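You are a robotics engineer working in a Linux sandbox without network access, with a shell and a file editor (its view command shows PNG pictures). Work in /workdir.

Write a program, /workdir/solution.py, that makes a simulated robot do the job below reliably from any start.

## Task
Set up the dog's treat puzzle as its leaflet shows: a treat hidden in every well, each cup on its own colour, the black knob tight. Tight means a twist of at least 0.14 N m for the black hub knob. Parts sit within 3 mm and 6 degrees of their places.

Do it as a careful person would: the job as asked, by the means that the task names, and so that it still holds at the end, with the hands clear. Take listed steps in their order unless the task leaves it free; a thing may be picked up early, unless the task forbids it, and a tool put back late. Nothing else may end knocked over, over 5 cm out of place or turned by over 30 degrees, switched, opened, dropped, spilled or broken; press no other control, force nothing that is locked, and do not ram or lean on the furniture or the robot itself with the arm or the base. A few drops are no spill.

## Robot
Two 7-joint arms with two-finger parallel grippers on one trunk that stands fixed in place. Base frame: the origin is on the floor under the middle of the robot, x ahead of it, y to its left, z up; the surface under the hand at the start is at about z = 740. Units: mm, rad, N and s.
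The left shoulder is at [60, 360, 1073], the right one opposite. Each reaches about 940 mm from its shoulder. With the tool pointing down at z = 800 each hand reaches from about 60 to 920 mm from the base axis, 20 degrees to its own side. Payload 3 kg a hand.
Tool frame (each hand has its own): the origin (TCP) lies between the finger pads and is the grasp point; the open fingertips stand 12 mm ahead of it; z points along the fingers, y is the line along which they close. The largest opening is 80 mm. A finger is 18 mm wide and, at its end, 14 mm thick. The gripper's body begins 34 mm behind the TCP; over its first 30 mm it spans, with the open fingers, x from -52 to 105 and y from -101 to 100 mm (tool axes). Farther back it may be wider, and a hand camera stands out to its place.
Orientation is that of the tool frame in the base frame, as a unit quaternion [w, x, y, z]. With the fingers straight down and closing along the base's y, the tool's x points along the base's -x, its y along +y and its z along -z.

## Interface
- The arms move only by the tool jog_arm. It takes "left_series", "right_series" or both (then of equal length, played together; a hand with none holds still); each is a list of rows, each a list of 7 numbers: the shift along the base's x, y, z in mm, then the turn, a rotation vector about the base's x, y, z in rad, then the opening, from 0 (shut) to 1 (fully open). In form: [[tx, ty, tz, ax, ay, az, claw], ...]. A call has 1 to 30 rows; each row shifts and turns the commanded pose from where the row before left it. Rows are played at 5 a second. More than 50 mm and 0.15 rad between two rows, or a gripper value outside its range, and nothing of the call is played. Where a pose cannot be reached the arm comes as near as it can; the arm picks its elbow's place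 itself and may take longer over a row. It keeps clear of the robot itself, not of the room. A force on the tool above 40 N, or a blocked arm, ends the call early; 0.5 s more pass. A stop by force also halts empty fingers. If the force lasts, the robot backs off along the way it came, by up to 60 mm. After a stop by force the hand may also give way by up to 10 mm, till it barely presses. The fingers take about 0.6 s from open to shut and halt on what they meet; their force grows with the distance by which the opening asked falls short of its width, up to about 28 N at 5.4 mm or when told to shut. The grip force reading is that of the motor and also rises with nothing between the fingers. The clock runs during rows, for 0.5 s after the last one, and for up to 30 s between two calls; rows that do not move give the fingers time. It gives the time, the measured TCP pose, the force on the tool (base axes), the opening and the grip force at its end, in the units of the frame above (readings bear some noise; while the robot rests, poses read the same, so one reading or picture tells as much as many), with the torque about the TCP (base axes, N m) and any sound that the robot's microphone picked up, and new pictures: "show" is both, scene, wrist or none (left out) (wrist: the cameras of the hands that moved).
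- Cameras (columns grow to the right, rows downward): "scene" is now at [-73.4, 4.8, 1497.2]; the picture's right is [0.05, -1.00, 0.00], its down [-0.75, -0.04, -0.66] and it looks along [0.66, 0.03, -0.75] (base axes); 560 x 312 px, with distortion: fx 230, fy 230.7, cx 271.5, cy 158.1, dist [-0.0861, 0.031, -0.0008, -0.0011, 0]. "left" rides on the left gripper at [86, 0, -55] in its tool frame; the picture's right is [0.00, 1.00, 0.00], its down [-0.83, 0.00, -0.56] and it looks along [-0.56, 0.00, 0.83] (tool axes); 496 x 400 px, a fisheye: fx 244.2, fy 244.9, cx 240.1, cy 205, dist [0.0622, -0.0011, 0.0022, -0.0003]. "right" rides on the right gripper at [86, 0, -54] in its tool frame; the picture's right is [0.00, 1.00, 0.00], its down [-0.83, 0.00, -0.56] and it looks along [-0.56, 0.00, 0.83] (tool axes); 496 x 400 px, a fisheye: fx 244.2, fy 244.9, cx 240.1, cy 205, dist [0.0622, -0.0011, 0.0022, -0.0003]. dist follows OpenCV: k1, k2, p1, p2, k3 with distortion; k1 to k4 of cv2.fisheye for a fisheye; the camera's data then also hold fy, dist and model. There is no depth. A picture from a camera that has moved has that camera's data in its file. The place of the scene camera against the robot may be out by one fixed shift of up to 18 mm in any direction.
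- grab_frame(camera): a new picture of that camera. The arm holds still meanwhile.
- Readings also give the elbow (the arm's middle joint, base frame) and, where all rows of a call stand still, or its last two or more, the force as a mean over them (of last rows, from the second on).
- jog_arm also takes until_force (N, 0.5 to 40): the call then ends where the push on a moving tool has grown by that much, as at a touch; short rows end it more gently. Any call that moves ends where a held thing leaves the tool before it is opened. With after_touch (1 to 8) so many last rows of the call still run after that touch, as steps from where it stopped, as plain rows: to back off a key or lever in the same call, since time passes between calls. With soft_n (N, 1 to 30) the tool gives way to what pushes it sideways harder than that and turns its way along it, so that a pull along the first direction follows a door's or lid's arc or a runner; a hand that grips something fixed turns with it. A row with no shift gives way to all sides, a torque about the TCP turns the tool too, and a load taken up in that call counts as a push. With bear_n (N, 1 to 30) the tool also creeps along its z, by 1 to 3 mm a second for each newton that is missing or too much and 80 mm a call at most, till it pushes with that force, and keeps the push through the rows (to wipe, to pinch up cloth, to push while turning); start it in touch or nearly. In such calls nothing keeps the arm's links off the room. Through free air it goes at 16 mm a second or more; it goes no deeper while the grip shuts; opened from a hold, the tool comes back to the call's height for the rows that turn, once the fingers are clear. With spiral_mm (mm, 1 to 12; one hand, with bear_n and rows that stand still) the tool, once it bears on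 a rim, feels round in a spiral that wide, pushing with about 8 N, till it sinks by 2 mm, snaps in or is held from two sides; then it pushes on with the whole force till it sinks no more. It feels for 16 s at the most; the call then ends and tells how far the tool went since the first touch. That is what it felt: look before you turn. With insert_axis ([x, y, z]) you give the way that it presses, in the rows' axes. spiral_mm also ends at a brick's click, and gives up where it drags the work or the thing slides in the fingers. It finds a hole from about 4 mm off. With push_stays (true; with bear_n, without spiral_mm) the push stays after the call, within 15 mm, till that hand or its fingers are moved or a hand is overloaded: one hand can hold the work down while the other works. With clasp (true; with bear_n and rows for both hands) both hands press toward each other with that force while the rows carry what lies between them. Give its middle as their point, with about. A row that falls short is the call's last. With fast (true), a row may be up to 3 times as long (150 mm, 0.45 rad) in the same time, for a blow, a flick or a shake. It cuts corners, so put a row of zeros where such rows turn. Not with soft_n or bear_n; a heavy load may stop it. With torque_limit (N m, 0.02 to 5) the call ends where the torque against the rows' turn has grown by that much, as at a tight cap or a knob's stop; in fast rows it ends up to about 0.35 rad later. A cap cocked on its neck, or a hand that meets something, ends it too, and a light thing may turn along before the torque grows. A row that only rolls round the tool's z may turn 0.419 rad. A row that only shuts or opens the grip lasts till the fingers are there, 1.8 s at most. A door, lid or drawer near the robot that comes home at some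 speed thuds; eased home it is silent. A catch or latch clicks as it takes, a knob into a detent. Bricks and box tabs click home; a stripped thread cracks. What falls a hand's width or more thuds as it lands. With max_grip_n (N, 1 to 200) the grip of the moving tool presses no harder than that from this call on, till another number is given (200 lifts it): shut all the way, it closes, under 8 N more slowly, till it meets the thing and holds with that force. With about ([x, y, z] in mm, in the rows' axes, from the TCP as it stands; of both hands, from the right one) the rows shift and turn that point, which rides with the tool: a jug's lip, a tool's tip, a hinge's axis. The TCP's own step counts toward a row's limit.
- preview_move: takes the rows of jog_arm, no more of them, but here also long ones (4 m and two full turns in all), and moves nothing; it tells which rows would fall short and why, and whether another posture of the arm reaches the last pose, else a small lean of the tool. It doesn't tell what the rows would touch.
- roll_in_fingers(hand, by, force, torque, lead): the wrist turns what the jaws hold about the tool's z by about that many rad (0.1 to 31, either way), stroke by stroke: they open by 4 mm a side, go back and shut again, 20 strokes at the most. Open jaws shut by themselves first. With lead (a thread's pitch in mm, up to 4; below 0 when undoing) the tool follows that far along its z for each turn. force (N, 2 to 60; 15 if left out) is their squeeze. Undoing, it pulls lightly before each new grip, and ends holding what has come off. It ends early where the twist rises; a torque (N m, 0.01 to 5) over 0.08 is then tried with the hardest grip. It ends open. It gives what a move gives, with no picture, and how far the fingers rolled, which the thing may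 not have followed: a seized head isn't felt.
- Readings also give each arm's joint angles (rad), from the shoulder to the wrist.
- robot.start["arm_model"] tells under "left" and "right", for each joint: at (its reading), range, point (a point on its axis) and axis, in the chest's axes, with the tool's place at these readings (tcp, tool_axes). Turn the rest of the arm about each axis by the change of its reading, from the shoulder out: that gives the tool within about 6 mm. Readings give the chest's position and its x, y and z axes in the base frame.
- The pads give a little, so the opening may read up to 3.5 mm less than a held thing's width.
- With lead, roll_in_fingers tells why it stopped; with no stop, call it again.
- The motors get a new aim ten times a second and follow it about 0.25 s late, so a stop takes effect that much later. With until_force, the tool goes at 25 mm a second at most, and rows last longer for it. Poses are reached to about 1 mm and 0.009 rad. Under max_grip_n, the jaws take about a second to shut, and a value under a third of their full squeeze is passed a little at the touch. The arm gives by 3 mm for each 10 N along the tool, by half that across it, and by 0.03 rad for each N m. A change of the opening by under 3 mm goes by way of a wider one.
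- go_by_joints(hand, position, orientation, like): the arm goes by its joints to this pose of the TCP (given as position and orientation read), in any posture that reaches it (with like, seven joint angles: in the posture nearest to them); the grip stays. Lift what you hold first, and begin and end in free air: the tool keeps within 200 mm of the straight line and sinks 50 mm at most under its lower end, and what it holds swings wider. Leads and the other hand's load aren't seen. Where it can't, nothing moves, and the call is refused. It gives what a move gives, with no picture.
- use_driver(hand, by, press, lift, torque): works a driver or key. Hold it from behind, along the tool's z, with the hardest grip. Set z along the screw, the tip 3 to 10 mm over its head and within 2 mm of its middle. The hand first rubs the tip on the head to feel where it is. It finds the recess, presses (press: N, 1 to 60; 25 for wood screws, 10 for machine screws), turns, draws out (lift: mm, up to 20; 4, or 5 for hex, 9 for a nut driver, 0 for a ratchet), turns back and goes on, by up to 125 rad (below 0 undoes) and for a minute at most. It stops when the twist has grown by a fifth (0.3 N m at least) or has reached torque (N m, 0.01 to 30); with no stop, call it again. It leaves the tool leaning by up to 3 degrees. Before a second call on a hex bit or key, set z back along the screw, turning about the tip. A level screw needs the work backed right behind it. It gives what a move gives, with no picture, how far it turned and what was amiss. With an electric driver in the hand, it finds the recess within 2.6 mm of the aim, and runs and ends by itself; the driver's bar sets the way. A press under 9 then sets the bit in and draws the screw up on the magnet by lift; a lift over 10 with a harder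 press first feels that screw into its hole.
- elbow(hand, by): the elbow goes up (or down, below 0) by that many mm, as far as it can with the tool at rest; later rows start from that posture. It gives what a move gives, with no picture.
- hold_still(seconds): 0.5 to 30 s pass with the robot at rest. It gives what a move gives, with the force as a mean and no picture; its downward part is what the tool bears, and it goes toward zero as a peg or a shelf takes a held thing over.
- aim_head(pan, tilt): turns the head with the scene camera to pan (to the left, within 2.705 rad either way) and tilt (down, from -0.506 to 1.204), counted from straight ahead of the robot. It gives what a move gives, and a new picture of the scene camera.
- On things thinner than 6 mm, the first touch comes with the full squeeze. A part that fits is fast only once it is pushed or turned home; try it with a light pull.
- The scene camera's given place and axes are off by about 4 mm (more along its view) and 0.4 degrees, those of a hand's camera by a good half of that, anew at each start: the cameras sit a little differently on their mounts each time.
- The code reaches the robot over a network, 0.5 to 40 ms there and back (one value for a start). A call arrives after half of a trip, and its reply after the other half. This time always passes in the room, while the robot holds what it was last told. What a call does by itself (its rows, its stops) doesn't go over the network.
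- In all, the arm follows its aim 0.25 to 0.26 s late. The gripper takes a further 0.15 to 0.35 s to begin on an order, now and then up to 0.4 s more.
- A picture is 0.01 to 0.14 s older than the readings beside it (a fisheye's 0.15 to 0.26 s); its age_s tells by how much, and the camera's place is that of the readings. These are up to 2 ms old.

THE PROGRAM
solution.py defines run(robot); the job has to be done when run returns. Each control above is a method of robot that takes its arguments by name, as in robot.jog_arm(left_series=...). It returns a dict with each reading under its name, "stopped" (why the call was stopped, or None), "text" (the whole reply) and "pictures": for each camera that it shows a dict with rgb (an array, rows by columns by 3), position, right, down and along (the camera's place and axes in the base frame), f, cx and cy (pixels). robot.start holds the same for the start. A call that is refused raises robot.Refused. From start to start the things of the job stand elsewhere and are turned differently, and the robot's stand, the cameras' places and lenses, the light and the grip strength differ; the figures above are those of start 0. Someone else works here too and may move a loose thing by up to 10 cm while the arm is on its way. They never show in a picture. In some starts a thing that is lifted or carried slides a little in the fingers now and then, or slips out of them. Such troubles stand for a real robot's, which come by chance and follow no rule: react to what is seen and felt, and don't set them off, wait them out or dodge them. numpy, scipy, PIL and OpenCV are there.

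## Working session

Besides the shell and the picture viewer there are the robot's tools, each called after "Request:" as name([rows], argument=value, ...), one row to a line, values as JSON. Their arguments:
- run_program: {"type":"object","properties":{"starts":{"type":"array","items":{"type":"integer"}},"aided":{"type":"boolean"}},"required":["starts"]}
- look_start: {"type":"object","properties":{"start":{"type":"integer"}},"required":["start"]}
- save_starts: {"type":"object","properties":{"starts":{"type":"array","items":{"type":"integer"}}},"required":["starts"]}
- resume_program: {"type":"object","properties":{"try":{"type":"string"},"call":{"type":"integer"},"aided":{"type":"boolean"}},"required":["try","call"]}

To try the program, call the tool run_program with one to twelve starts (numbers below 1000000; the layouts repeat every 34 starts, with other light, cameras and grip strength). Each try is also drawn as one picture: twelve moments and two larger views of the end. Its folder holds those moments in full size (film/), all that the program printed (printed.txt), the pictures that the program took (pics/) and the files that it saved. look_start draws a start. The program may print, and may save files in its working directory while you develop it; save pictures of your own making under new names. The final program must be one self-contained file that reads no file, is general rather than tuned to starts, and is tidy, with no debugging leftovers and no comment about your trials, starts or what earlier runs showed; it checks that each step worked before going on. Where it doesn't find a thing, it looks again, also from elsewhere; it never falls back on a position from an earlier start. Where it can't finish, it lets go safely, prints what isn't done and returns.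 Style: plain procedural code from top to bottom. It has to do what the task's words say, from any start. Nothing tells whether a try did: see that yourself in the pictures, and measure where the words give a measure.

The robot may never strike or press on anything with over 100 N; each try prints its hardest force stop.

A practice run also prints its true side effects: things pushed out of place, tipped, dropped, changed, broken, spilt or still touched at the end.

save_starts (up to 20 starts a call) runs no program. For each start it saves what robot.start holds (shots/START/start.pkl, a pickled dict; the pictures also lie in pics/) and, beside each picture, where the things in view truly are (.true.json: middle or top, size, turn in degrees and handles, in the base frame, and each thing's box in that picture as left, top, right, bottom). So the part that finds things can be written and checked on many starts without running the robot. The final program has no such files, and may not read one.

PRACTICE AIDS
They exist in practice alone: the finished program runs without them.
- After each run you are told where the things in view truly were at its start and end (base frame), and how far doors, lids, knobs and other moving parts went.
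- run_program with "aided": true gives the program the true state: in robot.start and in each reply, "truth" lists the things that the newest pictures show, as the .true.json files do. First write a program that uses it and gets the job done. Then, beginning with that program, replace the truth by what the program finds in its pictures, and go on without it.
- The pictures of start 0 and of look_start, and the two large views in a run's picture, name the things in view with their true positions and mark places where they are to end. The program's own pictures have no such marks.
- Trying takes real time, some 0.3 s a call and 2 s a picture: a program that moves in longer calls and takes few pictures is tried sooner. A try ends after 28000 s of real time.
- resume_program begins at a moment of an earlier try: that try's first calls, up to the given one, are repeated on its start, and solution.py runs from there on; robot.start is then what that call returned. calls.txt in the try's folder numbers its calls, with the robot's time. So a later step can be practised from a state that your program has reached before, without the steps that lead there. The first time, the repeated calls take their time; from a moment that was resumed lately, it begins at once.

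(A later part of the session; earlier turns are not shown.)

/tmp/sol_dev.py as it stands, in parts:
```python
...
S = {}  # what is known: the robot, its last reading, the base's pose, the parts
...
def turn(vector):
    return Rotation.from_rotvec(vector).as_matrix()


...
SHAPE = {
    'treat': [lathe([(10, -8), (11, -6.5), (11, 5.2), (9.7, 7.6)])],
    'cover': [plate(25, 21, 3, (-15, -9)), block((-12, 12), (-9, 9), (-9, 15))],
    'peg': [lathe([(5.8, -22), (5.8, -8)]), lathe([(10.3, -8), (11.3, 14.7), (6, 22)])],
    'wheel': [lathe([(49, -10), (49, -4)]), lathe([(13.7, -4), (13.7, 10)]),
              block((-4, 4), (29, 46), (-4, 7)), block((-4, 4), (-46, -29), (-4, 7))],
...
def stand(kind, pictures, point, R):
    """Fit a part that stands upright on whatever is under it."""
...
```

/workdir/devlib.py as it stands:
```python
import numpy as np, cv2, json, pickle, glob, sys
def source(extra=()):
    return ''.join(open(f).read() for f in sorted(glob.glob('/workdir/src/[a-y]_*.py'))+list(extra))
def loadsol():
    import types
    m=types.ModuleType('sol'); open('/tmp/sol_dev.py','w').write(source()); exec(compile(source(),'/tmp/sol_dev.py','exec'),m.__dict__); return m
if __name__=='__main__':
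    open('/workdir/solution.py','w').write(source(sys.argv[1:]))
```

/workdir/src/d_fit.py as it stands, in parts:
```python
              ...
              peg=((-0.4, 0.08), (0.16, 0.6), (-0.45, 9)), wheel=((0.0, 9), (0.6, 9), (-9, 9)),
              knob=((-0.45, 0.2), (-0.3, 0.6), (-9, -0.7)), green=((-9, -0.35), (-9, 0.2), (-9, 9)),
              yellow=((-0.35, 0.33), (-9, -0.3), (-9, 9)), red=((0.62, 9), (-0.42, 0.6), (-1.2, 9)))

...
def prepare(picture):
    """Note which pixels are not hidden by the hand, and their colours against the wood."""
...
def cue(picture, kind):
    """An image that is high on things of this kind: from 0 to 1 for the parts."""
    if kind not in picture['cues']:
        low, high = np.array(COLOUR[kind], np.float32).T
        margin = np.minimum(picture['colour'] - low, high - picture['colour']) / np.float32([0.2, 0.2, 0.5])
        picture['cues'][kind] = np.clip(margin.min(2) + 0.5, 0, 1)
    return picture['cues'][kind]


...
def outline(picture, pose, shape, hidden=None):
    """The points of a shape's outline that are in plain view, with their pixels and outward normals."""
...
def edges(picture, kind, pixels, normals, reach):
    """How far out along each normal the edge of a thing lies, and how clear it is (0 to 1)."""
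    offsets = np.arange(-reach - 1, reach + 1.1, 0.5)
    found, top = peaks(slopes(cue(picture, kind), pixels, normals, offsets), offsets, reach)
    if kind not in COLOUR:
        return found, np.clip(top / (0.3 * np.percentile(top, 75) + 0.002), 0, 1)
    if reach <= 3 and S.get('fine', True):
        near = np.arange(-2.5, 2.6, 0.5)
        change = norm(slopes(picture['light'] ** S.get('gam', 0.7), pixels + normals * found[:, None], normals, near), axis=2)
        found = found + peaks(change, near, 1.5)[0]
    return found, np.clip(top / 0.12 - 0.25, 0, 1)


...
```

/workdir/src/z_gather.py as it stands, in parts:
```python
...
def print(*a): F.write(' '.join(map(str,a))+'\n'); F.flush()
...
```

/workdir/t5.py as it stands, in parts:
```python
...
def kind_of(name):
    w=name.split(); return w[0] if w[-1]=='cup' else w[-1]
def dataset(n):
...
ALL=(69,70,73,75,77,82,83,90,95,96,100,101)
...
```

View /workdir/view/a.png

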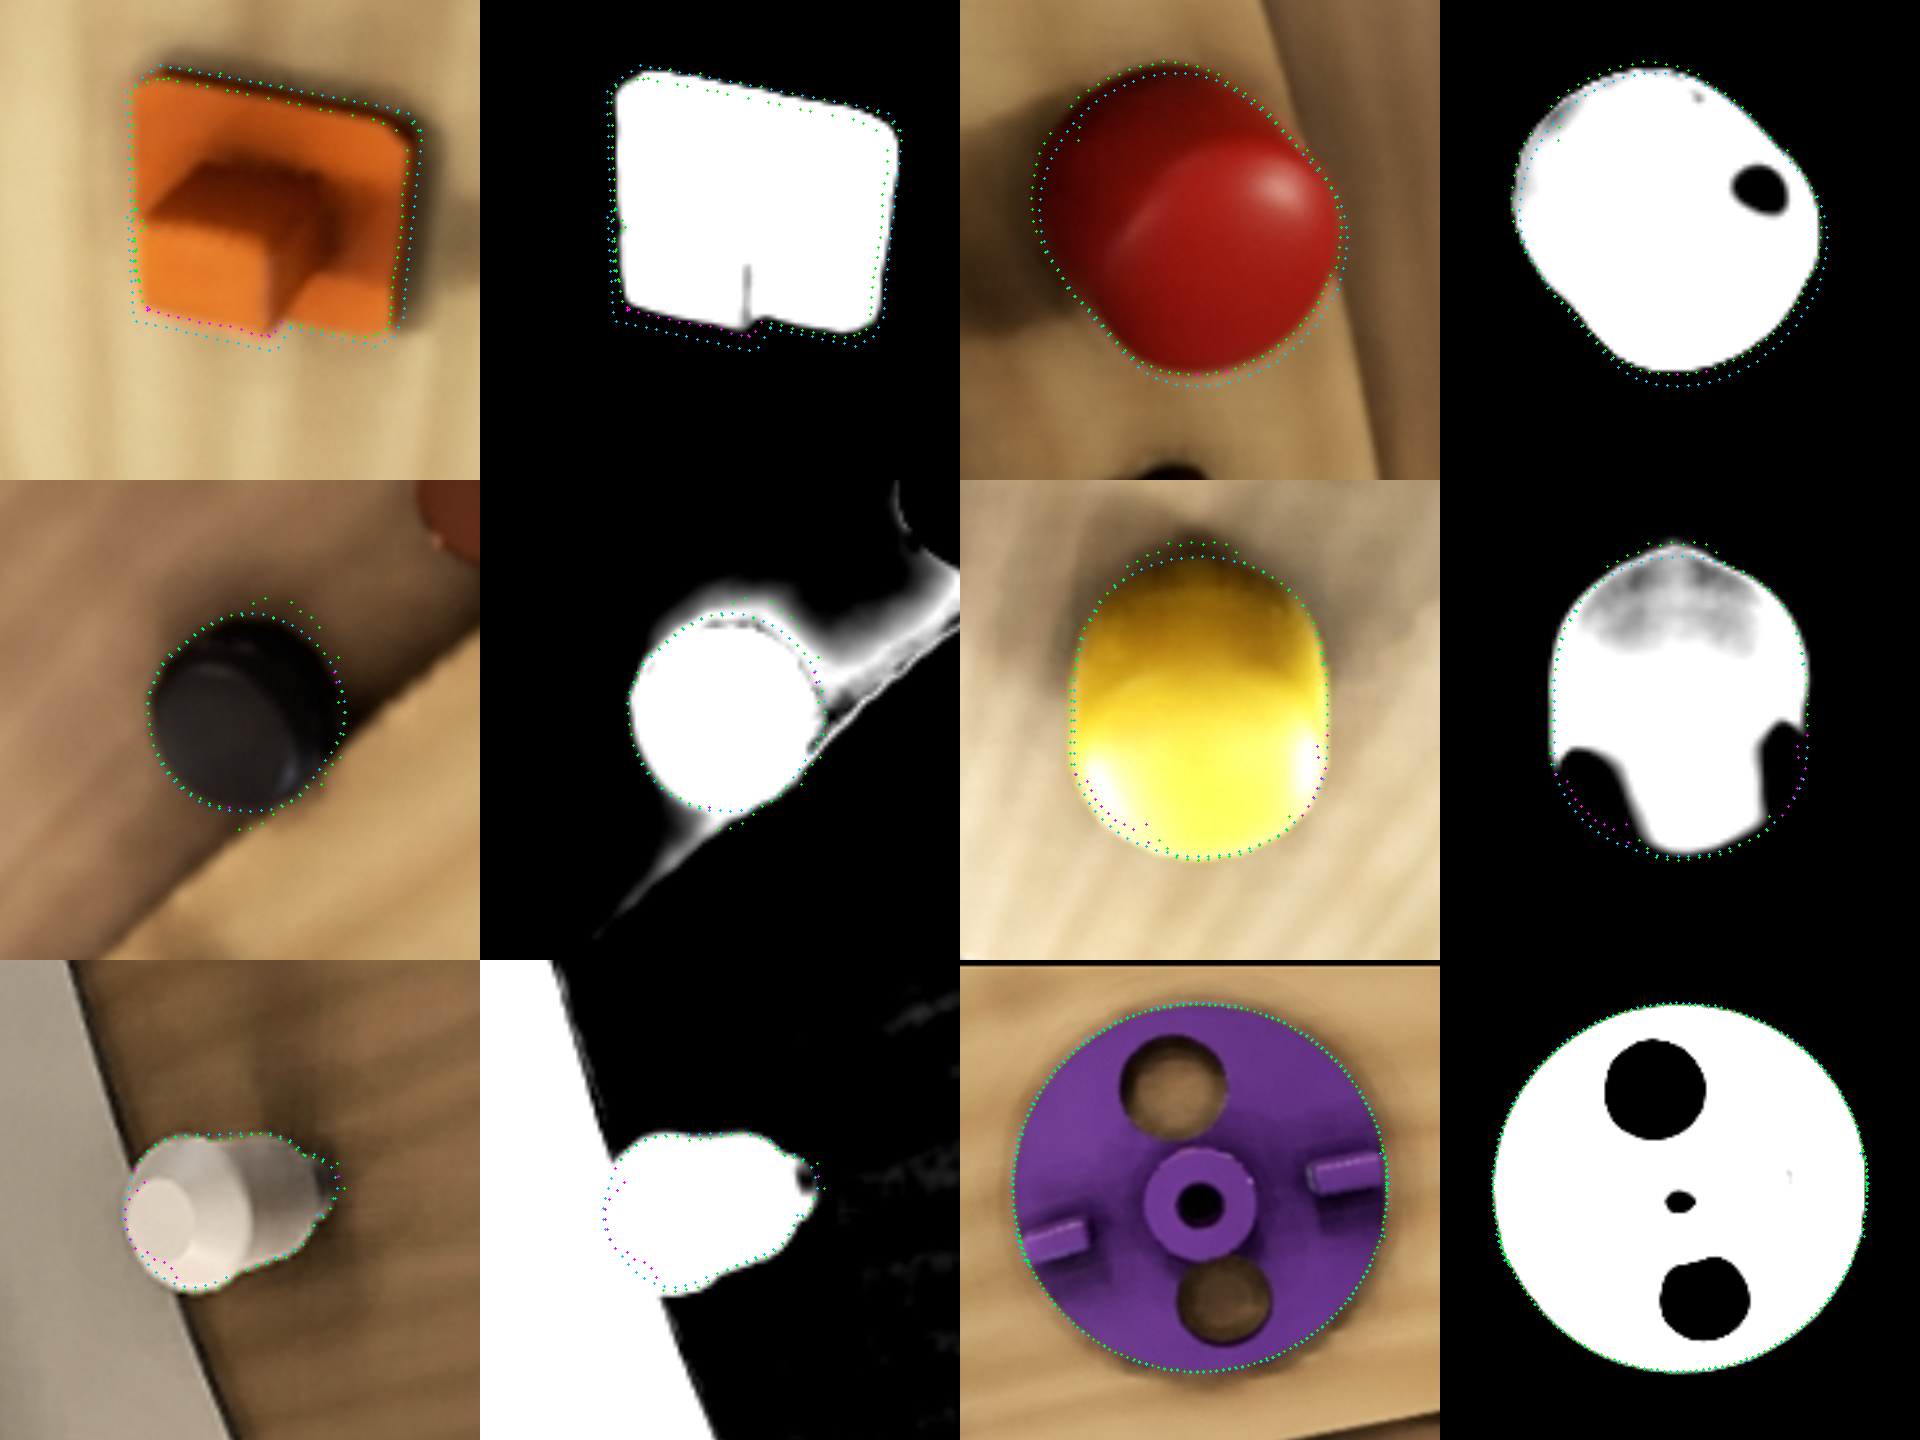

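```bash
cd /workdir; python3 - <<'E'
s=open('src/d_fit.py').read()
s=s.replace("""        picture['cues'][kind] = np.clip(margin.min(2) + 0.5, 0, 1)
""","""        if kind == 'knob':  # shadows on wood are dark too, but less blue
            margin[..., 2] = np.minimum(margin[..., 2], (2 * picture['colour'][..., 1] - picture['colour'][..., 2] - 1.4) / 0.6)
        picture['cues'][kind] = np.clip(margin.min(2) + 0.5, 0, 1)
""").replace("knob=((-0.45, 0.2), (-0.3, 0.6), (-9, -0.7))","knob=((-0.45, 0.3), (-0.4, 0.62), (-9, -0.45))").replace("red=((0.62, 9), (-0.42, 0.6), (-1.2, 9))","red=((0.62, 9), (-0.5, 0.6), (-1.5, 9))")
s=s.replace("S.get('fine', True)","kind in S.get('fine', ())")
open('src/d_fit.py','w').write(s)
E
cat > t7.py <<'E'
from t5 import *
np.set_printoptions(precision=2)
EX=[]
for n in ALL:
    L,M=dataset(n); G={}
    for p in L:
        if p['tag']=='close': G.setdefault(id(p['extra']),[]).append(p)
    for P in G.values():
        t=P[0]['extra']; k=kind_of(t['name'])
        t=min([u for u in P[-1]['truth'] if u['name']==t['name']] or [t],key=lambda u:np.linalg.norm(np.subtract(u['centre'],t['centre']))); c=np.array(t['centre'],float)
        if t['tilt']>1: continue
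        s.S['bench']=s.S['base']=M[P[0]['hand']][0]
        for p in P:
            s.prepare(p); s.cue(p,k); p['cues']={k:p['cues'][k]}; del p['colour'],p['rgb']; p['light']=p['light'].astype(np.float16)
        EX.append((k,P,c,t['yaw'],s.S['base']))
s.S['swell']=1e-3
for fine in ((),tuple(s.SHAPE)):
  s.S['fine']=fine; R={}; E={}
  for k,P,c,yaw,B in EX:
    s.S['bench']=s.S['base']=B; P=[dict(p,light=p['light'].astype(np.float32)) for p in P]
    pose,q=s.stand(k,P,c,s.turn(s.Z*(yaw+90)*s.DEG)); 
    singles=[s.stand(k,[p],c,pose[1])[0][0][:2] for p in P]
    E.setdefault(k,[]).append([*(pose[0]-c)[:2],q.mean(),np.linalg.norm(np.std(singles,0))])
    for p in P:
        pts,px,nn=s.outline(p,pose,s.SHAPE[k]); o,w=s.edges(p,k,px,nn,3); o=o*np.linalg.norm(p['pose'][0]-c)/p['f']
        for a,v,ww in zip(pts,o,w):
            if ww>.6:
                key=(k if k not in('red','green') else 'rg',int(round(a[2]/4)*4))
                if k=='cover': key+=('c' if (abs(a[0])>21 and abs(a[1])>17) or (a[2]>-8 and abs(a[0])>10 and abs(a[1])>7) else 'x' if abs(a[0]) in(25,12) else 'y',)
                R.setdefault(key,[]).append(v)
  print('fine',bool(fine))
  for k in sorted({k[0] for k in R}): print(k,' '.join(f"{''.join(map(str,q[1:]))}:{np.median(v):.1f}~{np.median(np.abs(v-np.median(v))):.1f}" for q,v in sorted(R.items()) if q[0]==k and len(v)>40))
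  for k,v in E.items(): print(k,np.std(v,0)[:2],np.mean(v,0)[2:],np.min(v,0)[2].round(2))
E
python3 t7.py
```

```text
fine False
cover -16c:-0.8~0.5 -16x:-0.0~0.2 -16y:-0.2~0.3 -12c:-0.8~0.5 -8c:-1.4~0.5 -8x:-0.8~0.6 -8y:-0.6~0.5 8c:-1.1~0.5 12c:-1.8~0.4 16c:-2.2~0.4 16x:-2.0~0.4 16y:-1.9~0.4
knob -8:-0.4~0.3 -4:-0.3~0.5 0:-0.3~0.6 4:-1.0~0.6 8:-1.7~0.5
peg -24:-0.3~0.3 -20:0.5~0.3 -8:0.1~0.2 -4:0.1~0.2 0:-0.0~0.2 4:-0.1~0.2 8:0.1~0.3 12:0.7~0.3 16:0.6~0.3 20:0.4~0.3 24:-0.2~0.3
rg -16:-0.3~0.4 -12:-0.5~0.3 -8:-0.4~0.3 -4:-0.4~0.3 0:-0.3~0.3 4:-0.2~0.3 8:-0.1~0.3 12:-0.4~0.4
treat -8:-0.4~0.3 -4:-0.3~0.3 0:-0.2~0.2 4:-0.6~0.4 8:-1.3~0.4
wheel -8:0.0~0.3 -4:-0.0~0.2 8:-0.7~0.3
yellow -16:0.5~0.5 -12:0.7~0.5 -8:0.4~0.4 -4:0.4~0.4 0:0.5~0.4 4:0.4~0.3 8:0.4~0.4 12:0.1~0.3
cover [0.58 0.58] [0.53 0.87] 0.39
treat [0.59 0.58] [0.66 0.49] 0.46
wheel [0.46 0.48] [0.82 0.41] 0.75
green [0.81 1.62] [0.77 0.83] 0.52
knob [0.85 0.89] [0.54 0.64] 0.45
red [0.57 0.52] [0.71 0.55] 0.51
yellow [0.66 0.73] [0.69 0.82] 0.62
peg [0.78 0.73] [0.74 0.55] 0.43
fine True
cover -16c:-1.0~0.7 -16x:-0.3~0.3 -16y:-0.6~0.6 -12c:-1.0~0.6 -8c:-0.9~0.3 -8x:-0.3~0.3 -8y:-0.3~0.2 12c:-1.5~0.5 16c:-2.0~0.3 16x:-1.4~0.5 16y:-1.4~0.3
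knob -8:-0.1~0.2 -4:0.1~0.2 0:0.1~0.2 4:-0.0~0.2 8:-0.5~0.2
peg -24:-0.4~0.5 -20:0.3~0.3 -8:0.0~0.2 -4:0.1~0.2 0:-0.0~0.2 4:-0.2~0.2 8:-0.2~0.2 12:0.3~0.2 16:0.4~0.2 20:0.1~0.3 24:-0.5~0.3
rg -16:-0.0~0.3 -12:-0.2~0.3 -8:-0.0~0.2 -4:-0.0~0.3 0:-0.1~0.3 4:-0.1~0.3 8:-0.0~0.3 12:-0.2~0.3
treat -8:-0.0~0.2 -4:0.0~0.1 0:0.1~0.1 4:-0.0~0.1 8:-0.3~0.2
wheel -8:-0.1~0.4 -4:0.0~0.2 8:-0.5~0.3
yellow -16:0.1~0.3 -12:0.1~0.2 -8:0.2~0.2 -4:0.3~0.2 0:0.4~0.1 4:0.2~0.2 8:0.3~0.1 12:-0.1~0.2
cover [0.51 0.64] [0.54 0.69] 0.38
treat [0.55 0.44] [0.92 0.33] 0.77
wheel [0.51 0.57] [0.75 0.51] 0.66
green [0.8  1.55] [0.84 0.74] 0.64
knob [0.73 0.33] [0.87 0.43] 0.77
red [0.6  0.59] [0.82 0.58] 0.66
yellow [0.64 0.78] [0.81 0.48] 0.64
peg [0.66 0.61] [0.78 0.49] 0.46
```

```bash
cd /workdir; ls; ls src data runs | head -80; cat devlib.py; cat src/a_shapes.py
```

```text
camlib.py
col1.py
data
devlib.py
fit0.py
lay.py
m1.py
old
pics
runs
shots
solution.py
src
start0
t1.py
t2.py
t3.py
t4.py
t5.py
t6.py
t7.py
truthlib.py
view
data:
cal.pkl
g100.pkl
g101.pkl
g69.pkl
g70.pkl
g73.pkl
g75.pkl
g77.pkl
g82.pkl
g83.pkl
g90.pkl
g95.pkl
g96.pkl
m100.pkl
m101.pkl
m69.pkl
m70.pkl
m73.pkl
m75.pkl
m77.pkl
m82.pkl
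m83.pkl
m90.pkl
m95.pkl
m96.pkl

runs:
003_start4
004_start0
005_start0
006_start0
007_start0
008_start0
009_start0
009_start34
010_start101
010_start69
010_start77
010_start82
011_start100
011_start70
011_start73
011_start75
011_start83
011_start90
011_start95
011_start96

src:
a_shapes.py
b_motion.py
c_camera.py
d_fit.py
e_find.py
z_gather.py
import numpy as np, cv2, json, pickle, glob, sys
def source(extra=()):
    return ''.join(open(f).read() for f in sorted(glob.glob('/workdir/src/[a-y]_*.py'))+list(extra))
def loadsol():
    import types
    m=types.ModuleType('sol'); open('/tmp/sol_dev.py','w').write(source()); exec(compile(source(),'/tmp/sol_dev.py','exec'),m.__dict__); return m
if __name__=='__main__':
    open('/workdir/solution.py','w').write(source(sys.argv[1:]))
"""Set up the dog's treat puzzle as its leaflet shows.

The program finds the puzzle's base, calibrates both hand cameras on it and surveys the table. It then
takes the leaflet's steps in order: treats, covers, pegs, wheel, knob, cups. Each part is measured by
fitting its outline to close pictures, gripped where the hand has room, set in by touch and looked at again.

Lengths are in mm, angles in rad. A pose is a pair (position, rotation matrix) in the robot's frame.
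"""
import cv2
import numpy as np
from numpy.linalg import norm
from scipy.spatial.transform import Rotation

S = {}  # what is known: the robot, its last reading, the base's pose, the parts


# ---------------------------------------------------------------- poses

X, Y, Z = np.eye(3)
DOWN = np.diag([-1.0, 1.0, -1.0])
DEG = np.pi / 180


def turn(vector):
    return Rotation.from_rotvec(vector).as_matrix()


def turn_vector(R):
    return Rotation.from_matrix(R).as_rotvec()


def wrap(angle, period=2 * np.pi):
    return (angle + period / 2) % period - period / 2


def to_world(pose, points):
    return np.asarray(points, float) @ pose[1].T + pose[0]


def to_local(pose, points):
    return (np.asarray(points, float) - pose[0]) @ pose[1]


def compose(outer, inner):
    return to_world(outer, inner[0]), outer[1] @ inner[1]


def inverse(pose):
    return -pose[0] @ pose[1], pose[1].T


def shifted(pose, shift):
    return pose[0] + shift, pose[1]


def lean_and_yaw(R):
    """Split a rotation into a turn about the vertical and the lean (a rotation vector) that follows it."""
    axis = np.cross(Z, R[:, 2])
    lean = (axis / norm(axis) if norm(axis) > 1e-9 else X) * np.arctan2(norm(axis), R[2, 2])
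    flat = turn(-lean) @ R
    return lean, np.arctan2(flat[1, 0], flat[0, 0])


def tilt_of(pose):
    return np.arccos(np.clip(pose[1][2, 2], -1, 1))


# ---------------------------------------------------------------- shapes
# A shape is a list of convex pieces; a piece is its corner points and whether it is round.

def lathe(profile, x=0.0, y=0.0):
    a = np.arange(32) * np.pi / 16
    return np.concatenate([np.c_[x + r * np.cos(a), y + r * np.sin(a), np.full(32, z)] for r, z in profile]), True


def block(xs, ys, zs):
    return np.array([[x, y, z] for x in xs for y in ys for z in zs], float), False


def plate(x, y, cut, zs):
    corners = [(sx * a, sy * b) for sx in (1, -1) for sy in (1, -1) for a, b in ((x, y - cut), (x - cut, y))]
    return np.array([[a, b, z] for a, b in corners for z in zs], float), False


# The parts, each about its middle and standing as it is to end.
CUP = [lathe([(22, -17), (22, -8), (20, 11.6), (13.5, 16.6)])]
SHAPE = {
    'treat': [lathe([(10, -8), (11, -6.5), (11, 5.2), (9.7, 7.6)])],
    'cover': [plate(25, 21, 3, (-15, -9)), block((-12, 12), (-9, 9), (-9, 15))],
    'peg': [lathe([(5.8, -22), (5.8, -8)]), lathe([(10.3, -8), (11.3, 14.7), (6, 22)])],
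    'wheel': [lathe([(49, -10), (49, -4)]), lathe([(13.7, -4), (13.7, 10)]),
              block((-4, 4), (29, 46), (-4, 7)), block((-4, 4), (-46, -29), (-4, 7))],
    'knob': [lathe([(15, -8.5), (15, 3), (12, 8)])],
    'green': CUP, 'yellow': CUP, 'red': CUP}
HEIGHT = dict(treat=16, cover=30, peg=44, wheel=20, knob=17, green=34, yellow=34, red=34)
WIDTH = dict(treat=22, cover=18, peg=23, wheel=28, knob=30, green=43, yellow=43, red=43)  # where it is gripped

# The base, from the middle of its deck; x points to the green ring.
BOARD_Z, TABLE_Z, TRACK_Y = -26, -35, 95
RING_AT = dict(green=(75, 0), yellow=(-69.6, -34), red=(-69.6, 34))
OPEN_WELLS = [(50, TRACK_Y), (50, -TRACK_Y), (0, 29), (0, -29)]
PEG_HOLES = [(12, TRACK_Y), (12, -TRACK_Y)]
RINGS = [lathe([(17.5, 0), (17.5, 7)], *at) for at in RING_AT.values()]
RAILS = [block((-12, 85), (y + 15 * s, y + 27 * s), (8, 11)) for y in (TRACK_Y, -TRACK_Y) for s in (1, -1)]
WALLS = [block((-100, 85), (y + 22 * s, y + 27 * s), (0, 8)) for y in (TRACK_Y, -TRACK_Y) for s in (1, -1)]
STOPS = [block((75, 85), (y - 22, y + 22), (0, 8)) for y in (TRACK_Y, -TRACK_Y)]
POST = lathe([(5, 0), (5, 21), (4, 33)])
BODY = block((-103, 103), (-128, 128), (BOARD_Z, 0))
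BASE = [BODY, POST] + RINGS + RAILS + WALLS + STOPS

# What stands round the base, from where the base is first seen.
TABLE = block((-455, 310), (-430, 430), (-100, TABLE_Z))
BOARD = block((-200, 140), (-400, 400), (TABLE_Z, BOARD_Z))
HOLDERS = [lathe([(11, BOARD_Z), (11, BOARD_Z + 14)], -30, y) for y in (-215, -285)]
SIDE_WALL = block((-500, 500), (460, 600), (-100, 600))
LEAFLET = block((0, 315), (-211, 211), (-250, 0))
LEAFLET_POSE = np.array([148.0, 0, TABLE_Z]), turn(-54 * DEG * Y)

# The robot.
HANDS = ('left', 'right')
SIDE = dict(left=1, right=-1)
CAMERA = np.array([86.0, 0, -55])


def distance(points, piece):
    """Signed distance from points to the box or cylinder round a piece."""
    low, high = piece[0].min(0), piece[0].max(0)
    offset, half = np.abs(points - (low + high) / 2), (high - low) / 2
    out = offset - half
    if piece[1]:
        out = np.stack([np.hypot(offset[..., 0], offset[..., 1]) - half[0], out[..., 2]], -1)
    return norm(np.maximum(out, 0), axis=-1) + np.minimum(out.max(-1), 0)


def grid(xs, ys, zs):
    return np.stack(np.meshgrid(xs, ys, zs), -1).reshape(-1, 3)


def finger_points(opening):
    rows = ((12, 14), (6, 14), (0, 15), (-8, 17), (-16, 22), (-25, 26), (-34, 28))
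    one = np.concatenate([grid(np.linspace(-9, 9, 4), opening / 2 + np.linspace(0, t, 4), [z]) for z, t in rows])
    return np.concatenate([one, one * [1, -1, 1]])


def hand_points(opening):
    """Points on the fingers, the gripper's body, the box and the camera on it, and the wrist, in the tool frame."""
    span = np.linspace(-101, 101, 21)
    return np.concatenate([
        finger_points(opening), grid([-20, -7, 7, 20], span, [-34]), grid([-25, 25], span, [-55, -78, -100]),
        grid([-52, -41, -30], [-21, -7, 7, 21], [-40, -61, -82]), grid([45, 60], [0], [-66]),
        np.array([91, 0, -62]) + grid([-11, 0, 11], [-13, 0, 13], [-9, 9]) @ turn(-34 * DEG * Y).T,
        lathe([(50, -110), (58, -150), (62, -200)])[0][::3]])


def obstacles(without=None):
    """Everything that the hand must keep off, as (pose, piece)."""
    found = [(S['bench'], piece) for piece in [TABLE, BOARD, SIDE_WALL] + HOLDERS]
    found += [(compose(S['bench'], LEAFLET_POSE), LEAFLET)] + [(S['base'], piece) for piece in BASE]
    return found + [(part['pose'], piece) for part in S['parts'] if part is not without
                    for piece in SHAPE[part['kind']]]


def gaps(points, solids):
    """The gap from a cloud of points to each solid (for solids far away, a lower bound)."""
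    middle = (points.min(0) + points.max(0)) / 2
    radius = norm(points - middle, axis=1).max()
    found = []
    for pose, piece in solids:
        bound = distance(to_local(pose, middle), piece) - radius
        found.append(bound if bound > 25 else distance(to_local(pose, points), piece).min())
    return np.array(found)


def floor_at(point):
    """The height of the deck, the board or the table under a point."""
    for pose, piece in ((S['base'], BODY), (S['bench'], BOARD)):
        low, high = piece[0].min(0), piece[0].max(0)
        at = to_local(pose, point)
        if np.all(at[:2] > low[:2]) and np.all(at[:2] < high[:2]):
            return pose[0][2] + high[2]
    return S['bench'][0][2] + TABLE_Z
```

```bash
cd /workdir; cat src/b_motion.py src/c_camera.py
```

```text
# ---------------------------------------------------------------- moving the arms

def tool(hand):
    w, x, y, z = S['reading'][hand + '_orientation']
    return np.array(S['reading'][hand + '_position'], float), Rotation.from_quat([x, y, z, w]).as_matrix()


def shoulder(hand):
    return np.array([60.0, 360 * SIDE[hand], 1073])


def bearing(hand, point):
    away = point - shoulder(hand)
    return np.arctan2(away[1], away[0])


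def middle_yaw(hand, point):
    """The tool's yaw with the last joint in the middle of its range."""
    return bearing(hand, point) - SIDE[hand] * 45 * DEG


def wrist_turn(hand, pose):
    return wrap(lean_and_yaw(pose[1] @ DOWN)[1] - middle_yaw(hand, pose[0]))


def spare_reach(hand, pose):
    """How much farther the arm could stretch at this pose."""
    along = pose[1][:, 2]
    away = pose[0] - 207 * along - shoulder(hand)
    return 718 - np.hypot(norm(away - (away @ along) * along) - 88, away @ along)


def in_reach(hand, pose):
    return spare_reach(hand, pose) > 4 and abs(wrist_turn(hand, pose)) < 142 * DEG


def between(hand, start, end, step, turn_step=0.14):
    """Poses from start (left out) to end; the wrist turns the way that stays inside its range."""
    leans = [lean_and_yaw(pose[1] @ DOWN)[0] for pose in (start, end)]
    yaws = [middle_yaw(hand, pose[0]) + wrist_turn(hand, pose) for pose in (start, end)]
    angle = np.hypot(norm(leans[1] - leans[0]), yaws[1] - yaws[0]) + 0.3 * norm(leans[1] - leans[0])
    count = int(np.ceil(max(norm(end[0] - start[0]) / step, angle / turn_step, 1)))
    return [(start[0] + (end[0] - start[0]) * t,
             turn(leans[0] + (leans[1] - leans[0]) * t) @ turn(Z * (yaws[0] + (yaws[1] - yaws[0]) * t)) @ DOWN)
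            for t in np.arange(1, count + 1) / count]


def path_through(hand, poses, step, turn_step=0.14):
    path = [tool(hand)]
    for pose in poses:
        path += between(hand, path[-1], pose, step, turn_step)
    return path


def rows_of(hand, path):
    return [[float(v) for v in (*(b[0] - a[0]), *turn_vector(b[1] @ a[1].T), S['opening'][hand] / 80)]
            for a, b in zip(path, path[1:])]


def play(hand, path, rest=0, **options):
    """Play a path, then some rows at rest. Returns whether it ran to its end."""
    rows = rows_of(hand, path + path[-1:] * rest)
    for first in range(0, len(rows), 30):
        S['reading'] = S['robot'].jog_arm(**{hand + '_series': rows[first:first + 30]}, **options)
        if S['reading']['stopped']:
            return False
    return True


def move(hand, pose, step=40, **options):
    return play(hand, path_through(hand, [pose], step), **options)


def nudge(hand, shift, step=40, **options):
    return move(hand, shifted(tool(hand), shift), step, **options)


def set_opening(hand, opening):
    """Open or shut the fingers; returns their width."""
    S['opening'][hand] = opening
    play(hand, [tool(hand)], rest=1)
    return S['reading'][hand + '_grip_width']


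def can_follow(hand, poses):
    """Whether the arm can go through these poses from where it is."""
    rows = rows_of(hand, path_through(hand, poses, 250, 0.7))
    try:
        return 'fall short' not in S['robot'].preview_move(**{hand + '_series': rows})['text']
    except S['robot'].Refused:
        return False


def moving_points(hand):
    """The hand and what it holds, in the tool frame."""
    points = [hand_points(max(S['opening'][hand], S['reading'][hand + '_grip_width']))]
    if S['held'][hand]:
        kind, hold = S['held'][hand]
        points += [to_world(hold, piece[0]) for piece in SHAPE[kind]]
    return np.concatenate(points)


def raised(pose, points, over_deck):
    """The pose, lifted if need be till all the points are that high over the deck."""
    return shifted(pose, Z * max(0, S['base'][0][2] + over_deck - to_world(pose, points)[:, 2].min()))


def route(hand, end):
    """Poses that lead up, across above all the parts, round the leaflet if need be, and down."""
    start, points = tool(hand), moving_points(hand)
    leaflet = [(compose(S['bench'], LEAFLET_POSE), LEAFLET)]
    for limit in (np.inf, 100, 40, -20):
        corners = [shifted(pose, -X * max(0, pose[0][0] - S['bench'][0][0] - limit)) for pose in (start, end)]
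        across = corners[:1] + between(hand, *corners, 60, 0.4)
        across = [raised(pose, points, 47) for pose in across]
        if all(gaps(to_world(pose, points), leaflet)[0] > 15 for pose in across[1:-1]):
            break
    poses = [raised(start, points, 47)] + across + [raised(end, points, 47), end]
    return [b for a, b in zip([start] + poses, poses) if norm(b[0] - a[0]) + 100 * norm(b[1] - a[1]) > 0.01]


def travel(hand, end, opening=None):
    """Go to a pose through free air, with the other arm out of the way. Returns whether the tool got there."""
    other = HANDS[hand == 'left']
    if S['working'] == other:
        park(other)
    S['working'] = hand
    if opening is not None:
        S['opening'][hand] = opening
    play(hand, path_through(hand, route(hand, end), 31 if S['held'][hand] else 48), rest=1)
    return norm(tool(hand)[0] - end[0]) < 8 and norm(turn_vector(tool(hand)[1] @ end[1].T)) < 0.08


def park(hand):
    travel(hand, (np.array([300.0, 330 * SIDE[hand], 1020]), DOWN))
    S['working'] = None


# ---------------------------------------------------------------- cameras

def project(picture, points):
    """The pixels at which a hand camera sees points."""
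    q = to_local(picture['pose'], points)
    r = np.hypot(q[..., 0], q[..., 1]) + 1e-9
    angle = np.arctan2(r, q[..., 2])
    scale = angle * np.polyval([*picture['dist'][::-1], 1], angle ** 2) / r
    return q[..., :2] * scale[..., None] * [picture['f'], picture['fy']] + [picture['cx'], picture['cy']]


def rays(picture, pixels):
    """The directions in which a hand camera sees pixels."""
    q = (np.asarray(pixels, float) - [picture['cx'], picture['cy']]) / [picture['f'], picture['fy']]
    r = angle = norm(q, axis=-1, keepdims=True) + 1e-9
    for _ in range(6):
        angle = r / np.polyval([*picture['dist'][::-1], 1], angle ** 2)
    return np.concatenate([q / r * np.sin(angle), np.cos(angle)], -1) @ picture['pose'][1].T


def given_pose(picture):
    u, _, vt = np.linalg.svd(np.array([picture['right'], picture['down'], picture['along']], float).T)
    return np.array(picture['position'], float), u @ vt


def look(hand):
    """Take a picture with a hand's camera."""
    picture = dict(S['robot'].grab_frame(camera=hand)['pictures'][hand])
    picture.update(hand=hand, tool=tool(hand), opening=S['reading'][hand + '_grip_width'])
    picture['pose'] = compose(given_pose(picture), S['mount'][hand])
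    return picture


def view_pose(hand, target, span, wrist, lean, aim):
    """The tool pose that shows a target from span away, in the direction aim of the tool frame."""
    outward = turn(Z * bearing(hand, target)) @ X
    R = turn(np.cross(outward, Z) * lean) @ turn(Z * (middle_yaw(hand, target) + wrist)) @ DOWN
    return target - R @ (CAMERA + span * np.array(aim) / norm(aim)), R


def look_at(hand, target, earlier=(), span=170):
    """Take a picture of a point from above, from another side than in the earlier pictures."""
    here, solids, points = tool(hand), obstacles(), hand_points(60)
    options = []
    for lean in (0, 0.35, 0.7):
        for wrist in np.arange(-135, 136, 22.5) * DEG:
            for aim in ((-0.7, 0, 1), (-0.15, 0, 1), (-0.45, 0.55, 1), (-0.45, -0.55, 1)):
                for farther in (0, 60, 130):
                    pose = view_pose(hand, target, span + farther, wrist, lean, aim)
                    sight = (to_world(pose, CAMERA) - target) / (span + farther)
                    alike = max([sight @ (p['pose'][0] - target) / norm(p['pose'][0] - target) for p in earlier] + [0])
                    cost = (abs(wrist - wrist_turn(hand, here)) + 2 * lean + farther / 25
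                            + 12 * max(0, np.arccos(sight[2]) - 0.65) + 12 * max(0, 0.7 - np.arccos(min(alike, 1))))
                    if spare_reach(hand, pose) > 12 and in_reach(hand, pose):
                        options.append((cost, pose))
    for _, pose in sorted(options, key=lambda option: option[0])[:150]:
        sight_line = np.linspace(to_world(pose, CAMERA), target, 14)[:-3]
        if gaps(to_world(pose, points), solids).min() > 22 and gaps(sight_line, solids).min() > 12:
            if can_follow(hand, route(hand, pose)):
                travel(hand, pose, 60)
                return look(hand)
    return None


def base_from_above(picture):
    """The rough pose of the base: the blue patch of its size on a map of the deck's plane."""
    cell, corner = 3, np.array([250, -600, 775])
    cells = corner + cell * np.stack([*np.mgrid[:270, :400], np.zeros((270, 400))], -1)
    if picture['model'] == 'fisheye':
        pixels = project(picture, cells)
    else:
        lens = np.array([[picture['f'], 0, picture['cx']], [0, picture['fy'], picture['cy']], [0, 0, 1]])
        q = to_local(given_pose(picture), cells).reshape(-1, 3)
        pixels = cv2.projectPoints(q, np.zeros(3), np.zeros(3), lens, np.array(picture['dist']))[0].reshape(270, 400, 2)
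    rgb = cv2.remap(picture['rgb'], pixels.astype(np.float32), None, cv2.INTER_LINEAR).astype(float) + 8
    blue = (rgb[..., 2] > 1.6 * rgb[..., 0]) & (rgb[..., 1] > rgb[..., 0]) & (rgb[..., 2] > 1.15 * rgb[..., 1])
    blue = cv2.morphologyEx(blue.astype(np.uint8), cv2.MORPH_OPEN, np.ones((2, 2)))
    blue = cv2.morphologyEx(blue, cv2.MORPH_CLOSE, np.ones((7, 7)))
    for outline in cv2.findContours(blue, cv2.RETR_EXTERNAL, cv2.CHAIN_APPROX_SIMPLE)[0]:
        middle, sides, angle = cv2.minAreaRect(outline[:, 0, ::-1].astype(np.float32) * cell)
        if abs(min(sides) - 205) < 30 and abs(max(sides) - 252) < 30:
            return corner + [*middle, 0], turn(Z * wrap(angle * DEG, np.pi / 2))
    return None
```

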